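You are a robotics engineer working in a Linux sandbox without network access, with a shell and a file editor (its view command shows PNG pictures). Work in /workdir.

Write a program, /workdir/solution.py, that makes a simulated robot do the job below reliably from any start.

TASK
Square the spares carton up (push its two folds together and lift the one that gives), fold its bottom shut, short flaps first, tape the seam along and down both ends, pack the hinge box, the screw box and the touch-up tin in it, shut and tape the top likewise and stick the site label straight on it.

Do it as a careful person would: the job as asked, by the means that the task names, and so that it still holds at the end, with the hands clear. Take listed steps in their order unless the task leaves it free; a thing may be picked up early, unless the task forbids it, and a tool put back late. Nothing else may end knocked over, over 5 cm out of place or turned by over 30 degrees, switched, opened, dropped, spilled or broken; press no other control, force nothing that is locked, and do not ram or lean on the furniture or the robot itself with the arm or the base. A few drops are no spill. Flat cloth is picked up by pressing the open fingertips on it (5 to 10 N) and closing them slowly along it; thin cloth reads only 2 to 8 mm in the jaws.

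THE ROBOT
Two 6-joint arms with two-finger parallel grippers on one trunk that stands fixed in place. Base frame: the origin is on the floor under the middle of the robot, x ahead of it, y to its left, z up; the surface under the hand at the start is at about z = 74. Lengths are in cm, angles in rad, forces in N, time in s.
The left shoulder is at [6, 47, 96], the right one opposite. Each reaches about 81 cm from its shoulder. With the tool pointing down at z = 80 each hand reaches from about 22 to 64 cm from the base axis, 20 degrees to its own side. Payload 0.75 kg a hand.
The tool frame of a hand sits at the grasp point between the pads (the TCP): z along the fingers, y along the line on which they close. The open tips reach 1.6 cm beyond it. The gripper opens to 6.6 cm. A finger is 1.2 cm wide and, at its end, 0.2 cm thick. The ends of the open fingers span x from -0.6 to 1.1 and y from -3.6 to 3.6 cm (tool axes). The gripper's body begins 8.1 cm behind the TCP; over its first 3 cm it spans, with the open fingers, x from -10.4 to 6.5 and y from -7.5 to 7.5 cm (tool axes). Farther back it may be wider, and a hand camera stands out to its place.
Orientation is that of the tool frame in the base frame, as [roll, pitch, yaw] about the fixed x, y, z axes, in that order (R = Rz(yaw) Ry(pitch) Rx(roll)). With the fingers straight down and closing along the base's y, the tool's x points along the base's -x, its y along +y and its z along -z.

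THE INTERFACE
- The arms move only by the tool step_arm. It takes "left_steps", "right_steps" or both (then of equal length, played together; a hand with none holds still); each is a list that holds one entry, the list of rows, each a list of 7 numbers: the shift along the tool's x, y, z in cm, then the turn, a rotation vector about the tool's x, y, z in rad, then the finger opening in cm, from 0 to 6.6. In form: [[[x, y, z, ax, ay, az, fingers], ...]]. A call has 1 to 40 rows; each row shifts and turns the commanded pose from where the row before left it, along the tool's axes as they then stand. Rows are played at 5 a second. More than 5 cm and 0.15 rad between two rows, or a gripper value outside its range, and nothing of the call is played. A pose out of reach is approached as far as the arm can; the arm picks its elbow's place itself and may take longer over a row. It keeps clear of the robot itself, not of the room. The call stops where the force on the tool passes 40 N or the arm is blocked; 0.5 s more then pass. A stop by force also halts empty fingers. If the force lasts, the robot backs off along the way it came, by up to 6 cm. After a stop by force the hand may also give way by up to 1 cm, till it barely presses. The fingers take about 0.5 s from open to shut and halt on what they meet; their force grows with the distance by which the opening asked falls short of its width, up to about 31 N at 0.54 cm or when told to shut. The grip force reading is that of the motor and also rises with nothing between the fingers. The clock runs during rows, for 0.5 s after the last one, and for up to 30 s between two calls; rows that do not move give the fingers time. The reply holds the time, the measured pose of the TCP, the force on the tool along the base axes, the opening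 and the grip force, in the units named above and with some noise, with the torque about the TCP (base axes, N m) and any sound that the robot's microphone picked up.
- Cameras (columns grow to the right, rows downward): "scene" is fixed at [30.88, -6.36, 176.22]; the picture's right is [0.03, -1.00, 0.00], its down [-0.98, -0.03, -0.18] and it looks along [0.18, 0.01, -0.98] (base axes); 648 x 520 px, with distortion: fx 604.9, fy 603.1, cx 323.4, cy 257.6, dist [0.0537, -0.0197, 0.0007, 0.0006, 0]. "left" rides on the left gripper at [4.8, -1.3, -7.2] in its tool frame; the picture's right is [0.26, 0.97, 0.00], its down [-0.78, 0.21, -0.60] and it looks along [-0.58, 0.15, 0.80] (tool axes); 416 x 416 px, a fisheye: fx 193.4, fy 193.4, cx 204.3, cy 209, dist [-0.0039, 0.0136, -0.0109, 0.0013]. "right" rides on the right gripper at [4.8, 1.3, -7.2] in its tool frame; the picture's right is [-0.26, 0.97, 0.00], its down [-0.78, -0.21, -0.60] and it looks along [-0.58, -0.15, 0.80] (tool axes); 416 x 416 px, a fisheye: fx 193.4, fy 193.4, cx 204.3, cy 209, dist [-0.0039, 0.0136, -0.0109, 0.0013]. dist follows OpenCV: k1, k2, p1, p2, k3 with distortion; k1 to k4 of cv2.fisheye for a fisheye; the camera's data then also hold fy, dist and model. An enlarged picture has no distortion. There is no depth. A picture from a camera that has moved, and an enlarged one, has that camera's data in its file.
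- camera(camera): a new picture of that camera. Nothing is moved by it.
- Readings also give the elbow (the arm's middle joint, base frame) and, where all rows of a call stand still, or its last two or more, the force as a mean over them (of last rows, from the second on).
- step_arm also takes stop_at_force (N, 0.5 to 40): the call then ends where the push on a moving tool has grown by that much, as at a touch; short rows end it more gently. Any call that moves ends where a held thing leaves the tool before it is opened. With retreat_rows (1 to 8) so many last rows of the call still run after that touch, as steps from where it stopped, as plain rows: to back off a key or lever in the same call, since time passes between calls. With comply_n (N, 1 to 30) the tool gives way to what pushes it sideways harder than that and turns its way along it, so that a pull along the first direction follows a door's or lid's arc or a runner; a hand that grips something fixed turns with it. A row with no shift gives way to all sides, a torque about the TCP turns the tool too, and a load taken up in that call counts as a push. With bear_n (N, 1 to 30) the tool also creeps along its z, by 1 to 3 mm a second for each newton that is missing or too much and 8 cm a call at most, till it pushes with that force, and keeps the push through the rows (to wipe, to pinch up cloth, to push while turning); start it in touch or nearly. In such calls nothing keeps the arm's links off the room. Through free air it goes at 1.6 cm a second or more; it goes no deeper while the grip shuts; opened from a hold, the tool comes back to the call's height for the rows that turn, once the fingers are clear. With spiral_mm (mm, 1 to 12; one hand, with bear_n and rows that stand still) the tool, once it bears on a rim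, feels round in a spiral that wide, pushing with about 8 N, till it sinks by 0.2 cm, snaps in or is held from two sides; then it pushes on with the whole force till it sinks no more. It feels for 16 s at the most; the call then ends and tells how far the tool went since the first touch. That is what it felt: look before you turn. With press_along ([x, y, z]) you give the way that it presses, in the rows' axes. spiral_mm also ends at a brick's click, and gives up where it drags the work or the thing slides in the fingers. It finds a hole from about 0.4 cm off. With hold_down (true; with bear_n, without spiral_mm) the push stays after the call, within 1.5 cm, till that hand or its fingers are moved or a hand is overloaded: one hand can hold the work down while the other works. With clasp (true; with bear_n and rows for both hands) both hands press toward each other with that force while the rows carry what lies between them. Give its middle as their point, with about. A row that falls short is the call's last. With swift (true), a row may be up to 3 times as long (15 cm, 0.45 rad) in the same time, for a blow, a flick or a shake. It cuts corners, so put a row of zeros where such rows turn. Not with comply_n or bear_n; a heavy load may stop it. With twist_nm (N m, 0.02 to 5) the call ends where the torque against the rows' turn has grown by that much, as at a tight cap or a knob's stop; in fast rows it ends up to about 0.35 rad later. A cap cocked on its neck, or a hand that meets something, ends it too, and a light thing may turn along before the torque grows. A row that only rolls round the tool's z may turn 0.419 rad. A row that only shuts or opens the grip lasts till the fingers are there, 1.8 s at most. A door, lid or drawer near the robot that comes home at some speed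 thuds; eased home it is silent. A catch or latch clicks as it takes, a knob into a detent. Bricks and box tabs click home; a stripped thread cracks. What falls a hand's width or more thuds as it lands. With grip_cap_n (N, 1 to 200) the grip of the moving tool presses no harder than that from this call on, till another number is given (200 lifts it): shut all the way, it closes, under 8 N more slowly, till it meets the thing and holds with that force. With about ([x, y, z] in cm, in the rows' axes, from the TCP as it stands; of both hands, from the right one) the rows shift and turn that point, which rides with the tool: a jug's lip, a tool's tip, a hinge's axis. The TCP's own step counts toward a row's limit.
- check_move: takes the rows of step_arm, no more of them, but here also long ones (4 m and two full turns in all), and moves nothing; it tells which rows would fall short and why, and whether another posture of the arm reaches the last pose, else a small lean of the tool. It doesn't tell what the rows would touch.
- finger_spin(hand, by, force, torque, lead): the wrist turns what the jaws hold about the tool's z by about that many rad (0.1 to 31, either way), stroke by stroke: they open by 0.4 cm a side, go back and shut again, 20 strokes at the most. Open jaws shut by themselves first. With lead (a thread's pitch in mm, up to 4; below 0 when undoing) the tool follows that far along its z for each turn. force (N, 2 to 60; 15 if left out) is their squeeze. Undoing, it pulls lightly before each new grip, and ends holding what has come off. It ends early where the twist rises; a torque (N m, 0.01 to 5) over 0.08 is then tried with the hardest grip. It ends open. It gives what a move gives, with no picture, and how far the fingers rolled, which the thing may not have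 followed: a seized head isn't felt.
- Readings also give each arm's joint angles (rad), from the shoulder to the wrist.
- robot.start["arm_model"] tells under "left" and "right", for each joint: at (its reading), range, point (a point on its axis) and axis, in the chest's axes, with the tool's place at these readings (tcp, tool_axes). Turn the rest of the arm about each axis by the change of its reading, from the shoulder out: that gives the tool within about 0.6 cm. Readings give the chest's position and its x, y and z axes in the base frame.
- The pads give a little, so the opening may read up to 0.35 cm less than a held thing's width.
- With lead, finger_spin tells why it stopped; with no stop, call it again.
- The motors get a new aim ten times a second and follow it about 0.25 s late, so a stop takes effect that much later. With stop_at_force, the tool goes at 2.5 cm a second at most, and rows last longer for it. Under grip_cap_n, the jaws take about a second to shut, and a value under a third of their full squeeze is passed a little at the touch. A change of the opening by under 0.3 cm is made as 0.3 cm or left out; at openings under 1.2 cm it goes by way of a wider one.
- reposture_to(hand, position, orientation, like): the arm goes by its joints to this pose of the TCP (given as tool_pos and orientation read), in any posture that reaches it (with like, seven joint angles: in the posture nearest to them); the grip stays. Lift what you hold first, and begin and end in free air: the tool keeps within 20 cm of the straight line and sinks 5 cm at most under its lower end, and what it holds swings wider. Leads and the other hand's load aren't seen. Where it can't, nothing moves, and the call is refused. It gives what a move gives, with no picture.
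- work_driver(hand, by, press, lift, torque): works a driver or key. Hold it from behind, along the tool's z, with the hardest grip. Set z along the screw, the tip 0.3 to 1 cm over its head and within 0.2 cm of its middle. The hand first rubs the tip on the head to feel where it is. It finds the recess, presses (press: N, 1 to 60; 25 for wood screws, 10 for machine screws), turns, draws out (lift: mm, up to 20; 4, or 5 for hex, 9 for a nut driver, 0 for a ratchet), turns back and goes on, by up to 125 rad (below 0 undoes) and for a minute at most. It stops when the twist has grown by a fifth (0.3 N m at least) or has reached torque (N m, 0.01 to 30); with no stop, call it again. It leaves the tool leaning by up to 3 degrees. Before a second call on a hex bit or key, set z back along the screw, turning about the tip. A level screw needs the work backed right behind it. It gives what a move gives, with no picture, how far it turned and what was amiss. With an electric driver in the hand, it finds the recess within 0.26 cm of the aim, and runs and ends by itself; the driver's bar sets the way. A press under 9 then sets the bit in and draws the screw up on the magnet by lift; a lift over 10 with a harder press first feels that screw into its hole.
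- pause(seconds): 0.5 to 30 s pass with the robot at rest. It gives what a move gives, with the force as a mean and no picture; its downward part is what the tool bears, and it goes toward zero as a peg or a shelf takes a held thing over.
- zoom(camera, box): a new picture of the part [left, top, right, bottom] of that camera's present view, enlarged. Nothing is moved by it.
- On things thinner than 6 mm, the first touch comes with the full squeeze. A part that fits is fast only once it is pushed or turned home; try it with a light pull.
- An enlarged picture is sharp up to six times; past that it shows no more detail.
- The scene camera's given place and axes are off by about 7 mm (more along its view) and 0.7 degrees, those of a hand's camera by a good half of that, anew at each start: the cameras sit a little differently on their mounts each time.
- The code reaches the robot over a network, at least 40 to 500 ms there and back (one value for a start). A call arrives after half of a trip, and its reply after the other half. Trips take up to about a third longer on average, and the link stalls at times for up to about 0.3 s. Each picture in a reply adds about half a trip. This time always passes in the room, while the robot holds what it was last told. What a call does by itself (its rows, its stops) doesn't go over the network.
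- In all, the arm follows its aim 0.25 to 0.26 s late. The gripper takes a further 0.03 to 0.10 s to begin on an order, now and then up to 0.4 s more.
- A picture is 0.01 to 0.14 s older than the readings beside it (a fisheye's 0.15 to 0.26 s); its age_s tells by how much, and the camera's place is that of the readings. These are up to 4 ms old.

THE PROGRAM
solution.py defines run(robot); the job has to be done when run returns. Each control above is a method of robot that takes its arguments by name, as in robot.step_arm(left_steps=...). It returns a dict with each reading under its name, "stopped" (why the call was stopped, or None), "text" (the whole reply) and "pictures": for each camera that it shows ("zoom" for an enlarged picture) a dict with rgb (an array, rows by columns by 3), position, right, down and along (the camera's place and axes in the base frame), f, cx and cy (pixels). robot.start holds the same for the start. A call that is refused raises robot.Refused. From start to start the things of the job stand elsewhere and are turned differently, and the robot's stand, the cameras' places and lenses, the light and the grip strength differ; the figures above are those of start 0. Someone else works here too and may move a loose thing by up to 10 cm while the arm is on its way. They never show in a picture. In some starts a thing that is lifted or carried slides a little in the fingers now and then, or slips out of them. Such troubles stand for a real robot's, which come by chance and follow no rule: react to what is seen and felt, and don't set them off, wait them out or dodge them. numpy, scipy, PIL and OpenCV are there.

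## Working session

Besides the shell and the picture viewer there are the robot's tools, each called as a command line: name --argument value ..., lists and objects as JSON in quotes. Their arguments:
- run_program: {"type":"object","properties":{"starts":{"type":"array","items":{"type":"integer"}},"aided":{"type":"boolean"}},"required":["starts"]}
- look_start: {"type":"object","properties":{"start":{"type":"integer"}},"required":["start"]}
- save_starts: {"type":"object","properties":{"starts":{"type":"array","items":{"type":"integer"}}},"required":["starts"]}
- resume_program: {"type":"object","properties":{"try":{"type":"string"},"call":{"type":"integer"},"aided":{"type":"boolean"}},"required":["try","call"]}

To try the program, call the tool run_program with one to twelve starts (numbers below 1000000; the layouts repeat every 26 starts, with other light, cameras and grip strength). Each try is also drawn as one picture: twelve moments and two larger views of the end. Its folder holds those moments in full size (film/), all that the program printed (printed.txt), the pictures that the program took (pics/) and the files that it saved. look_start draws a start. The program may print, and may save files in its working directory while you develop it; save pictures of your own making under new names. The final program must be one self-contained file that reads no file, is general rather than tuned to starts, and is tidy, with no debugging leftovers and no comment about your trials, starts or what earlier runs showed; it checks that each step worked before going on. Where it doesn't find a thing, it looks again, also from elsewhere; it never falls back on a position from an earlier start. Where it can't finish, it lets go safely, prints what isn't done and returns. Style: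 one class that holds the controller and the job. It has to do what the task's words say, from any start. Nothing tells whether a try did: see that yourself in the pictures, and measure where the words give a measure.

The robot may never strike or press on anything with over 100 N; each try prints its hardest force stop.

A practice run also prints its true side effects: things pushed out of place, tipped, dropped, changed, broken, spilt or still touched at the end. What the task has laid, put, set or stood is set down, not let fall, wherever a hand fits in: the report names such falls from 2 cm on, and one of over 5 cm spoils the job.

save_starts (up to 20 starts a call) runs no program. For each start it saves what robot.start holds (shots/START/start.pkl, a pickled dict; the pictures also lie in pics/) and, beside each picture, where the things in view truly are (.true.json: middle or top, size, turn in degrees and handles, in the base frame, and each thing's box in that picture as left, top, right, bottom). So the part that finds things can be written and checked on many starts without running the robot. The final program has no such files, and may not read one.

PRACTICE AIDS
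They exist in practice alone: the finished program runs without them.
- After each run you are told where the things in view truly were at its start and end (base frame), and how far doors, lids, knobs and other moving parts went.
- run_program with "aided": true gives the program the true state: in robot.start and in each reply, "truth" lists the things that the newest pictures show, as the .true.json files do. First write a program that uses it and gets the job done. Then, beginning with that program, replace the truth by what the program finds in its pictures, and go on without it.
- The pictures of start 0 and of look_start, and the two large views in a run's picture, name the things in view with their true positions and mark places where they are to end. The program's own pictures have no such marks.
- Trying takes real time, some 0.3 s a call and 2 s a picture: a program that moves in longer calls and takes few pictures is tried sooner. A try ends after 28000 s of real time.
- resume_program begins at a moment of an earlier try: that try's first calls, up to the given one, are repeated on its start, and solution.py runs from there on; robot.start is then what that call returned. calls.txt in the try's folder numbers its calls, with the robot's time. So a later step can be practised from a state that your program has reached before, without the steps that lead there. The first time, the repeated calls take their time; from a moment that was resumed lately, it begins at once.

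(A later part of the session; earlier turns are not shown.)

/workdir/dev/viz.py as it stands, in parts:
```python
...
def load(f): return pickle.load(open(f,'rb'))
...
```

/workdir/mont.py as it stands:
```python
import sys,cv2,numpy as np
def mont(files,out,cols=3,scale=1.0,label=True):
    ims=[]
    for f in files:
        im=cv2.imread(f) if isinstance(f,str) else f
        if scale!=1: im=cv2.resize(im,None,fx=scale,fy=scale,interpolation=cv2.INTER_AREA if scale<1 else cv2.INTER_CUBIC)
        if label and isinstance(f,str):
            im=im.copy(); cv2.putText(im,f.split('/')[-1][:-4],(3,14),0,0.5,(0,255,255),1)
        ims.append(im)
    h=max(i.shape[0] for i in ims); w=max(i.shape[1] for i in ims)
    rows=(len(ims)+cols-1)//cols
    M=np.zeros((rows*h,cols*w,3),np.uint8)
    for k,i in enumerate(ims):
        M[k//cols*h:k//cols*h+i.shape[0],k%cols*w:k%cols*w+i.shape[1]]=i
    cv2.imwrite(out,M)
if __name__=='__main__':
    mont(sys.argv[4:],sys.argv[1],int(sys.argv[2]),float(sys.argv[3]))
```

View /tmp/a.png

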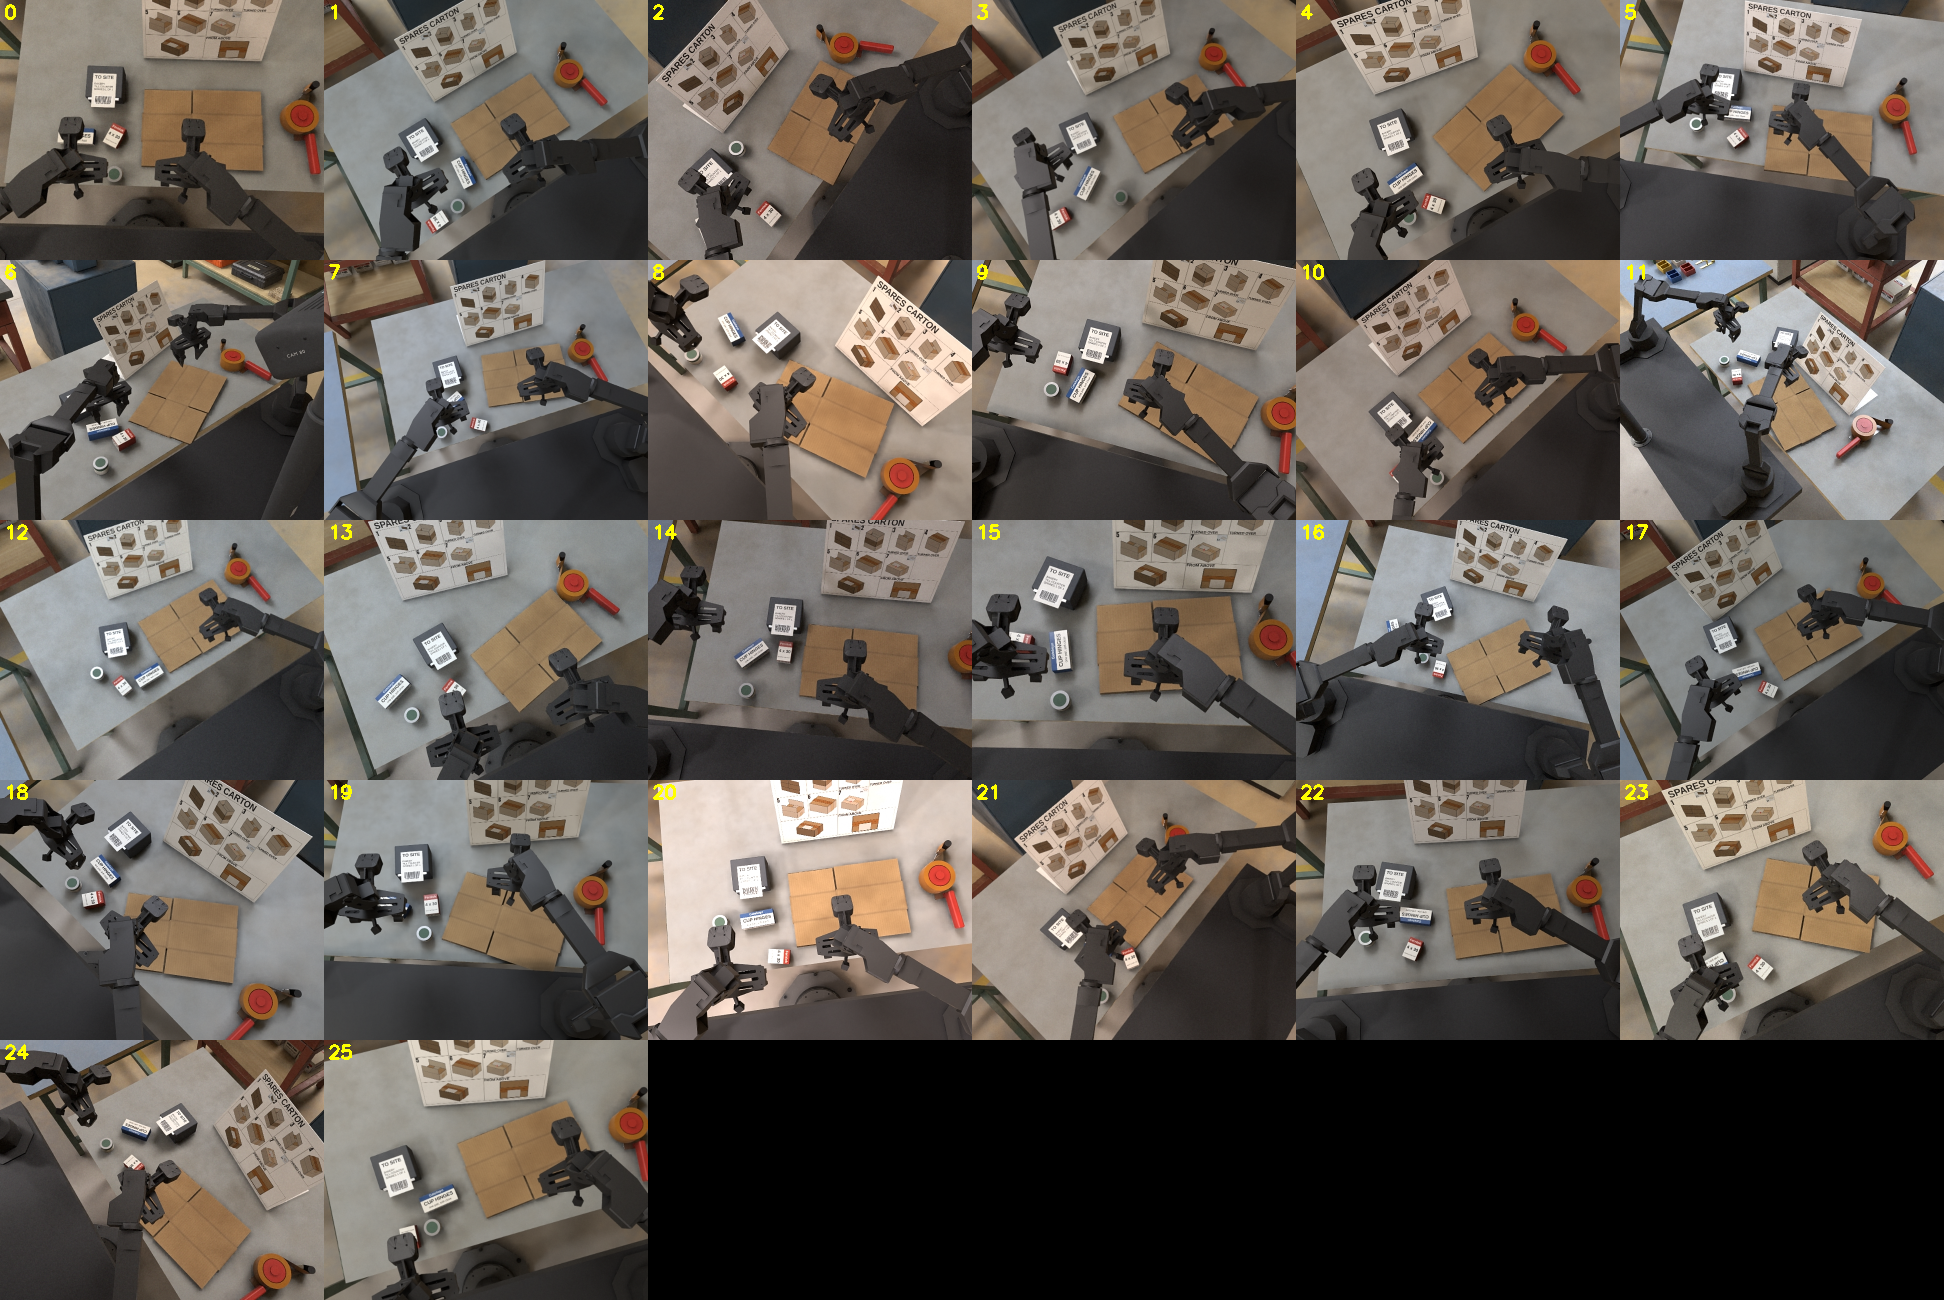

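```bash
cd /workdir/dev; for f in e3 e5 e6; do echo "## $f"; cat $f.py | cut -c1-220; done; ls ../runs | head -12; tail -22 ../runs/010_start26/log.txt | cut -c1-260; cat calib.py | head -30; cat dry.py mk.py ../last.sh
```

```text
## e3
def run(robot):
    b=Base(robot); b.scene0=clean(robot.start['pictures']['scene'])
    D=frame_zy(-Z,Y)
    t=b.things['inside']; O=np.array(t['top'])+[4.5,0,0]
    b.move(left=pose([30,40,105],D),right=pose([36,-30,105],D))
    b.pic()
    if abs(b.scene0['position'][0]-30.88)<0.1:
        for R,g in ((frame_zy(Y,-X),6.6),(frame_zy(Y,-X),0.0),(frame_zy(Y,-Z),0.0)):
            b.move(right=pose([40,0,105],R),jaws={'right':g},wait=2); b.st('shape'); b.log(b.joints('right'))
            b.zoom_at([40,-10,105],26)
        b.move(right=pose([36,-25,100],D),jaws={'right':6.6})
    rng=np.random.default_rng(1)
    for h in ('right','left'):
        s=SIDE[h]; n=0
        while n<12:
            p=np.array([rng.uniform(32,50),rng.uniform(-35,0) if h=='right' else rng.uniform(-12,10),rng.uniform(86,96)])
            R=rot(X,-s*rng.uniform(0,0.9))@rot(Y,rng.uniform(-0.5,0.2))@Rz(rng.uniform(-0.8,0.8))@D
            T=pose(p,R); qs,sp=ik(h,T)
            if sp<2 or qs[0][4]<0.4 or abs(qs[0][3])>1.7: continue
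            n+=1
            b.goto(h,T,wait=2,speed=20); b.pic(h)
        b.goto(h,pose([30,40*s,105],D))
## e5
def run(robot):
    b=Exp(robot).setup(); b.dq=DQ26; b.begin()
    # drag
    b.move(left=pose([34,20,100],DOWN),right=tip_pose([50,-24,79],DOWN),jaws={'right':6.6}); b.st('above')
    b.goto('right',tip_pose([50,-24,75.4-0.4],DOWN),speed=4); b.st('press','r')
    b.goto('right',tip_pose([42,-27.5,75.4-0.4],DOWN),speed=6); b.st('drag','r')
    b.goto('right',tip_pose([42,-27.5,84],DOWN)); b.pic(); b.angles()
    t=b.things['inside']; th=rad(t['yaw']+90)
    u,v=Rz(th)@X,Rz(th)@Y
    O=np.array(t['top'])+4.5*u; O[2]=74
    b.O,b.th=O,th
    P=lambda a,c,w:O+a*u+c*v+w*Z
    def RL(a): return frame_zx(-Z*math.cos(a)-v*math.sin(a), v)
    def RR(a): return frame_zy(-Z*math.cos(a)+v*math.sin(a), v)
    g=4.5
    def right(vv,w,a): return tip_pose(P(0,vv,w),RR(a),(0,-g/2,1.6))
    def left(vv,w,a): return tip_pose(P(0,vv,w),RL(a),(0.6,0,1.6))
    aL=rad(30)
    b.move(left=left(14,14,aL),right=right(-30.5,10,rad(30)),jaws={'right':g})
    b.move(left=left(13.7,2,aL),right=right(-30.5,2,rad(30))); b.st('above')
    b.move(left=left(13.7,-0.3,aL),right=right(-30.5,-0.1,rad(30)),speed=3); b.st('down')
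    b.move(left=left(12.6,-0.3,aL),right=right(-28.6,-0.1,rad(30)),speed=3); b.st('push')
    b.pic('left'); b.pic('right'); b.angles()
    b.save('s1')
    for ph in (10,20,30,45,60,70):
        f=rad(ph); a=rad(min(45,30+ph*0.5))
        dep=min(g*math.sin(a)-0.7,17*math.sin(f)-0.6)
        F=np.array([-12-17*math.cos(f),0.3+17*math.sin(f)])
        T=right(F[0]+dep/math.tan(max(f,math.pi/2-a))+0.3,F[1]-dep,a)
        b.goto('right',T,speed=5); b.st(f'phi {ph}')
        b.pic('right' if ph%20 else 'left'); b.angles()
    b.save('s2')
    b.goto('right',shifted(b.aim('right'),-8*v+5*Z),speed=5); b.st('released'); b.pic(); b.angles()
    b.call('pause',seconds=10); b.pic(); b.angles()
## e6
def tilted(h, p, tilt, close):
    """tool pointing down, leaning `tilt` away from the shoulder; jaws close along heading `close`"""
    d=np.r_[(np.asarray(p)-shoulder(h))[:2],0]; d=unit(d)
    return frame_zy(-Z*math.cos(tilt)+d*math.sin(tilt), Rz(close)@X)
def frame_of(b):
    t=b.things['inside']; th=rad(t['yaw']+90)
    u,v=Rz(th)@X,Rz(th)@Y
    O=np.array(t['top'])+4.5*u; O[2]=74
    return O,u,v
def run(robot):
    b=Exp(robot).setup(); b.dq=DQ26; b.begin()
    for n,yaw,to in (('touch-up tin',90,(35,39)),('screw box',-115+180,(43,39)),('hinge box',179,(54,36))):
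        c=np.array(b.things[n]['centre']); c[2]=76.4
        R=frame_zy(-Z,Rz(rad(yaw))@X)
        if n=='hinge box': R=frame_zy(-Z,Rz(rad(-1))@X)
        b.goto('left',[pose(c+8*Z,R),pose(c,R)],jaws={'left':6.6}); b.st('at '+n,'l')
        b.grip('left',0,grip_cap_n=15); b.st('grip','l')
        d=np.r_[to,76.5]
        b.goto('left',[pose(c+8*Z,R),pose(d+8*Z,R),pose(d,R)]); b.st('put','l')
        b.grip('left',6.6); b.goto('left',pose(d+12*Z,R))
    b.pic(); b.angles(('hinge box','screw box','touch-up tin'))
    b.save('s0')
    b.move(right=tip_pose([50,-20,79],DOWN),jaws={'right':6.6}); b.st('above','r')
    b.goto('right',tip_pose([50,-20,75.3],DOWN),speed=4); b.st('press','r')
    b.goto('right',[b.q['right']],wait=6,bear_n=8); b.st('bear','r')
    b.goto('right',tip_pose([39,-16.5,75.3],DOWN),speed=6,bear_n=8); b.st('drag','r')
    b.goto('right',tip_pose([39,-16.5,84],DOWN)); b.st('up','r'); b.pic(); b.angles()
    b.save('s1')
003_start1
003_start11
003_start6
003_start8
004_start1
005_start3
006_start3
007_start0
007_start26
008_start1
008_start10
009_start26
[1] at touch-up tin L p[33.3  8.9 76.5] e[-0.3  0.3  0.1] F[1. 0. 2.] w6.6
[2] grip L p[33.3  8.8 76.5] e[-0.3  0.2  0.1] F[-0. -0.  3.] w5.0
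[3] put L p[34.9 39.2 76.9] e[-0.1  0.2  0.4] F[ 0. -0.  1.] w5.0
[6] at screw box L p[45.9  9.3 76.2] e[-0.4  0.  -0.2] F[ 1. -1.  3.] w6.6
[7] grip L p[45.9  9.3 76.1] e[-0.4  0.  -0.3] F[ 0. -1.  3.] w4.72
[8] put L p[42.9 39.1 76.6] e[-0.1  0.1  0.1] F[ 1. -0.  0.] w4.72
[11] at hinge box L p[45.7 22.1 76.5] e[-0.2  0.1  0.1] F[ 1. -0.  2.] w6.6
[12] grip L p[45.7 22.1 76.4] e[-0.2  0.1  0. ] F[ 1. -0.  4.] w5.14
[13] put L p[53.8 36.2 76.5] e[-0.2  0.2  0. ] F[-1.  0.  6.] w5.14
      bbf=0 fbf=0 lbf=0 btf=0 ftf=0 ltf=0 bw=178 lw=2 | spares carton [50.0, -11.5, 74.2] y-90.0 t0 | hinge box [53.9, 36.2, 75.8] y-90.0 t0 | inside [45.5, -11.5, 82.8] y-90.0 tNone | screw box [43.2, 39.1, 75.9] y-115.0 t0 | touch-up tin [35.2, 39.1, 76.0] y
saved s0 call 16
[17] above R p[ 50.  -20.3  80.6] e[-0.  -0.3  0. ] F[-6. -4.  2.] w6.6
[18] press R p[ 49.9 -20.4  76.9] e[-0.1 -0.4  0. ] F[-1. -1.  5.] w6.59
[19] bear R p[ 50.  -20.3  76.9] e[-0.  -0.3 -0. ] F[-3. -2. 12.] w6.56
[20] drag R p[ 41.2 -17.3  76.9] e[ 2.2 -0.8  0. ] F[10.  1. 11.] w6.6
[21] up R p[ 39.  -16.8  83.7] e[-0.  -0.3 -1.9] F[ 0. -0. -4.] w6.6
      bbf=0 fbf=0 lbf=0 btf=0 ftf=0 ltf=0 bw=178 lw=2 | spares carton [43.7, -9.1, 74.2] y-96.0 t0 | inside [39.3, -8.6, 82.8] y-96.0 tNone
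saved s1 call 22
from viz import *
from scipy.optimize import least_squares
from scipy.ndimage import map_coordinates
# flat carton outline, top-visible edges; frame origin front wall centre on table; (u,v,w)
def outline():
    E=[]
    def seg(a,b,n): E.append((np.array(a,float),np.array(b,float),np.array(n,float)))
    seg((-13.7,-5.5,1.4),(-13.7,-28.5,1.4),(-1,0,0)); seg((13.7,-5.5,1.4),(13.7,-28.5,1.4),(1,0,0))
    seg((-13.7,11.5,0.4),(-13.7,-4,0.4),(-1,0,0)); seg((13.7,11.5,0.4),(13.7,-4,0.4),(1,0,0))
    seg((-4.5,12,0.8),(4.5,12,0.8),(0,1,0)); seg((-4.5,-29,1.4),(4.5,-29,1.4),(0,-1,0))
    for s in (1,-1):
        seg((s*5.5,11.75,0.8),(s*13,11.75,0.8),(0,1,0)); seg((s*5.5,-28.75,1.4),(s*13,-28.75,1.4),(0,-1,0))
    return E
def brown(p):
    im=cv2.GaussianBlur(p['rgb'].astype(np.float32),(0,0),0.7)+3
    return (im[...,0]-im[...,2])/(im[...,0]+im[...,2]), im.mean(2)
def fit(p,O,T0,show=None):
    B,L=brown(p); T=T0.copy()
    P=[];N=[]
    for a,b,n in outline():
        for t in np.linspace(0,1,int(np.linalg.norm(b-a)/0.5)): P.append(a+t*(b-a)); N.append(n)
    P=app(O,np.array(P)); N=np.array(N)@O[:3,:3].T; D=np.cross(N,Z)
    for R in (30,20,12,6,3,3):
        uv=project(p,P,T); t=project(p,P+0.1*D,T)-uv; n=np.column_stack([t[:,1],-t[:,0]]); n/=np.linalg.norm(n,axis=1)[:,None]
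        n*=np.sign(((project(p,P+0.1*N,T)-uv)*n).sum(1))[:,None]
        s=np.arange(-R-3,R+3.01,0.5); Q=uv[:,None]+s[None,:,None]*n[:,None]
        b=map_coordinates(B,[Q[...,1],Q[...,0]],order=1); l=map_coordinates(L,[Q[...,1],Q[...,0]],order=1)
        g=(b[:,4:-8]-b[:,8:-4])*(l[:,:-12]>60)*(l[:,12:]>60)
        k=g.argmax(1); ok=(g.max(1)>0.08)&(np.hypot(*(uv-[p['cx'],p['cy']]).T)<(190 if p.get('model')=='fisheye' else 999))
        q=uv+s[6:-6][k][:,None]*n
"""Runs solution.py against a stand-in that follows every command exactly (reach check only)."""
import sys,os,runpy,pickle,re,numpy as np
os.makedirs('/tmp/dry',exist_ok=True); os.chdir('/tmp/dry')
for f in os.listdir('.'):
    if f=='log.txt': os.remove(f)
G=runpy.run_path('/workdir/solution.py')
src=open('/workdir/solution.py').read()
st=pickle.load(open(re.findall(r"setup\('([^']+)'",src)[-1],'rb'))
Rot,pose,nj=G['Rot'],G['pose'],G['nearest_joints']
class Fake:
    class Refused(Exception): pass
    def __init__(s):
        s.T=dict(st['sent']); s.q={h:np.delete(st['now'][h+'_joint angles'],2) for h in s.T}; s.start=s.reply(); s.rows=0; s.low={}
    def reply(s):
        r=dict(st['now'],stopped=None,text='',truth=[],pictures={c:{} for c in ('scene','left','right','zoom')})
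        for h,T in s.T.items():
            r[h+'_tool_pos']=T[:3,3]; r[h+'_orientation']=Rot.from_matrix(T[:3,:3]).as_euler('xyz'); r[h+'_joint angles']=np.insert(s.q[h],2,0)
        return r
    def step_arm(s,**k):
        for h in s.T:
            for row in k.get(h+'_steps',[[]])[0]:
                s.T[h]=s.T[h]@pose(row[:3],Rot.from_rotvec(row[3:6]).as_matrix()); s.q[h],sp=nj(h,s.T[h],s.q[h])
                L=G['LIMITS']; m=min((s.q[h]-L[:,0]).min(),(L[:,1]-s.q[h]).min())
                s.low[h]=np.minimum(s.low.get(h,[99,99,99]),[sp,m,abs(s.q[h][4])])
        return s.reply()
    def reposture_to(s,hand,position,orientation,like):
        s.T[hand]=pose(position,Rot.from_euler('xyz',orientation).as_matrix()); s.q[hand]=np.delete(like,2); return s.reply()
    def __getattr__(s,n): return lambda **k: s.reply()
f=Fake()
try: G['run'](f); print('dry ok, least spare/limit/j5',f.low)
except Exception as e:
    import traceback; tb=traceback.extract_tb(e.__traceback__); print('DRY FAIL',[t.line[:110] for t in tb if t.name=='run'],repr(e))
import sys
fs=sys.argv[1:]
if len(fs)==1: fs=['kin.py','base.py','plan.py','dev.py','lib.py']+fs
src=''.join(open('/workdir/dev/'+f).read()+'\n\n' for f in fs)
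open('/workdir/solution.py','w').write(src)
compile(src,'solution.py','exec')
#!/bin/bash
# usage: last.sh [cols scale first count] : log of newest run + montage /tmp/a.png
d=$(ls -dt /workdir/runs/* | head -1); echo $d
cut -c1-${W:-200} $d/log.txt | tail -${5:-60}; grep -A12 Traceback $d/printed.txt
python3 /workdir/mont.py /tmp/a.png ${1:-4} ${2:-0.7} $(ls $d/pics/*.png | grep -v '/000_' | tail -n +${3:-1} | head -${4:-12})
```

```bash
cd /workdir; python3 - <<'E'
import json,glob,pickle,numpy as np
np.set_printoptions(precision=2,suppress=True,linewidth=200)
seen={}
for i in range(26):
    s=pickle.load(open(f'shots/{i}/start.pkl','rb')); p=s['pictures']['scene']
    print(i,np.array(p['position']).round(0),np.array(p['along']),round(p['f']),p['rgb'].shape[:2],'L',np.array(s['left_tool_pos']).round(0),'R',np.array(s['right_tool_pos']).round(0))
    for f in glob.glob(f'shots/{i}/pics/*.true.json'):
        d=json.load(open(f)); d=d if isinstance(d,list) else d.get('things',d)
        for t in d:
            if 'flap' in t['name'] or 'wall' in t['name']: continue
            seen.setdefault(t['name'],{})[i]=t
for n,v in seen.items(): print(n,len(v),{tuple(t.get('size',[])) for t in v.values()})
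for n in seen:
    if n.startswith('cart'): print(seen[n])
print(seen['red tape gun'][0])
import cv2; print(cv2.__version__)
E
ls runs/008_start1/pics runs/008_start1/dump; cat dev/e4.py | cut -c1-200
```

```text
0 [ 31.  -6. 176.] [ 0.18  0.01 -0.98] 605 (520, 648) L [ 33.  13. 100.] R [ 33. -12. 102.]
1 [ 29.  11. 176.] [ 0.18 -0.12 -0.98] 504 (520, 648) L [ 37.  25. 105.] R [ 29.  -2. 107.]
2 [ 21.  13. 179.] [ 0.17 -0.24 -0.96] 598 (520, 648) L [40. 23. 97.] R [ 27. -11. 106.]
3 [ 19.  23. 178.] [ 0.26 -0.22 -0.94] 544 (520, 648) L [45. 31. 99.] R [ 28.  -6. 106.]
4 [ 35.   2. 175.] [ 0.15 -0.08 -0.98] 557 (520, 648) L [ 36.  21. 100.] R [ 33. -12. 101.]
5 [  2. -17. 209.] [ 0.27  0.04 -0.96] 694 (520, 648) L [ 34.  10. 104.] R [ 31. -17. 106.]
6 [-34.  39. 179.] [ 0.57 -0.42 -0.7 ] 694 (520, 648) L [34. 11. 97.] R [ 38. -26. 100.]
7 [ 19.   5. 179.] [ 0.24 -0.08 -0.97] 438 (520, 648) L [ 32.  15. 103.] R [ 31. -16. 104.]
8 [ 27. -30. 176.] [ 0.21  0.21 -0.95] 600 (520, 648) L [ 30.  18. 108.] R [ 33. -12. 100.]
9 [ 22.   2. 178.] [ 0.17  0.05 -0.98] 599 (520, 648) L [38. 38. 99.] R [35.  0. 95.]
10 [ 15.  17. 207.] [ 0.23 -0.21 -0.95] 694 (520, 648) L [ 31.  16. 104.] R [ 32. -14. 106.]
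11 [-15. -88. 220.] [ 0.35  0.43 -0.83] 694 (520, 648) L [ 34.   9. 102.] R [ 37. -25. 102.]
12 [ 24.   8. 195.] [ 0.24 -0.15 -0.96] 579 (520, 648) L [ 35.  69. 104.] R [ 40. -26. 102.]
13 [ 33.  10. 178.] [ 0.22 -0.1  -0.97] 576 (520, 648) L [ 31.  17. 106.] R [ 27. -10. 108.]
14 [ 19.  -0. 178.] [ 0.26  0.02 -0.97] 580 (520, 648) L [ 43.  31. 104.] R [ 28.  -8. 106.]
15 [ 18.  -7. 174.] [ 0.27  0.   -0.96] 694 (520, 648) L [ 32.  16. 105.] R [ 33. -12.  98.]
16 [ 24.  -6. 178.] [ 0.15  0.03 -0.99] 448 (520, 648) L [ 34.   9. 103.] R [ 40. -27. 106.]
17 [ 24.   7. 175.] [ 0.2  -0.13 -0.97] 466 (520, 648) L [ 36.  21. 101.] R [ 38. -17.  99.]
18 [ 31. -26. 173.] [ 0.18  0.17 -0.97] 560 (520, 648) L [38. 17. 99.] R [ 32. -14. 101.]
19 [ 12. -20. 179.] [ 0.26  0.01 -0.97] 588 (520, 648) L [ 28.   6. 106.] R [ 37. -26. 101.]
20 [ 34.   1. 177.] [ 0.16 -0.02 -0.99] 583 (520, 648) L [ 30.  18. 108.] R [34. -8. 98.]
21 [ 20.  10. 171.] [ 0.22 -0.27 -0.94] 478 (520, 648) L [ 35.   6. 100.] R [ 34. -24. 101.]
22 [ 18.   8. 175.] [ 0.28 -0.03 -0.96] 557 (520, 648) L [ 35.  28. 102.] R [ 35.  -4. 101.]
23 [ 32. -13. 175.] [ 0.2  -0.09 -0.98] 592 (520, 648) L [ 35.   3. 101.] R [ 44. -33. 100.]
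24 [ 29. -26. 171.] [ 0.21  0.3  -0.93] 515 (520, 648) L [ 34.  24. 106.] R [ 34.  -8. 102.]
25 [ 38.  -7. 175.] [ 0.14 -0.04 -0.99] 605 (520, 648) L [ 28.   9. 108.] R [ 41. -28. 105.]
hinge box 26 {(11.5, 5.2, 3.6)}
spares carton inside 26 {(22.8, 15.8)}
screw box 26 {(4.8, 7.2, 3.8)}
touch-up tin 26 {(5.1, 5.1, 4.0)}
site label 26 {(7.6, 11.4, 0.0)}
label feeder 24 {(12.0, 11.8, 7.5)}
spares carton 15 {(24.0, 10.1, 0.4)}
red tape gun 5 {(30.7, 12.5, 5.8)}
carton leaflet 4 {(42.0, 19.3, 26.5)}
{9: {'name': 'carton leaflet', 'centre': [74.9, -10.0, 87.3], 'size': [42.0, 19.3, 26.5], 'yaw': -90.0, 'tilt': 0, 'foot_top_z': [74.0, 100.5], 'box': [-14, 184, 73, 279]}, 11: {'name': 'carton leaflet', 'centre': [70.5, -26.5, 87.3], 'size': [42.0, 19.3, 26.5], 'yaw': -92.0, 'tilt': 0, 'foot_top_z': [74.0, 100.5], 'box': [1, 163, 127, 344]}, 19: {'name': 'carton leaflet', 'centre': [76.7, -30.9, 87.3], 'size': [42.0, 19.3, 26.5], 'yaw': -83.0, 'tilt': 0, 'foot_top_z': [74.0, 100.5], 'box': [33, 231, 129, 335]}, 23: {'name': 'carton leaflet', 'centre': [83.9, -24.9, 87.3], 'size': [42.0, 19.3, 26.5], 'yaw': -94.0, 'tilt': 0, 'foot_top_z': [74.0, 100.5], 'box': [24, 230, 154, 365]}}
runs/008_start1/pics:
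000_left.json
000_left.png
000_right.json
000_right.png
000_scene.json
000_scene.png
def run(robot):
    b=Base(robot); out=[]
    for q0 in (np.array([0.45,0.35,1.55,0.3,1.1,0.3]),np.array([0.3,-0.3,2.1,0.9,0.6,-0.3])):
        def go(q,n=1,tag=None):
            qs=[b.q+(q-b.q)*(i+1)/n for i in range(n)]
            b.move(left=[fk('left',a) for a in qs],right=[fk('right',a) for a in qs],speed=24)
            b.q=q
            out.append((tag,q,{h:(b.joints(h),b.read(h),b.force(h),np.array(b.now[h+'_torque'])) for h in HANDS}))
        b.move(left=fk('left',q0),right=fk('right',q0)); b.q=q0
        st=0.008
        for k in list(range(1,8))+list(range(6,-8,-1))+list(range(-6,1)):
            go(q0+st*k*np.array([1,1,1,2,2,2]),tag='stair')
        rng=np.random.default_rng(0)
        for k in range(16):
            go(q0+rng.uniform(-0.15,0.15,6)*[1,0.7,0.7,2,2,2],n=[3,6,12][k%3],tag='rand')
    pickle.dump(out,open('fr.pkl','wb'))Traceback (most recent call last):
  File "<stdin>", line 15, in <module>
KeyError: 0
ls: cannot access 'runs/008_start1/dump': No such file or directory
```

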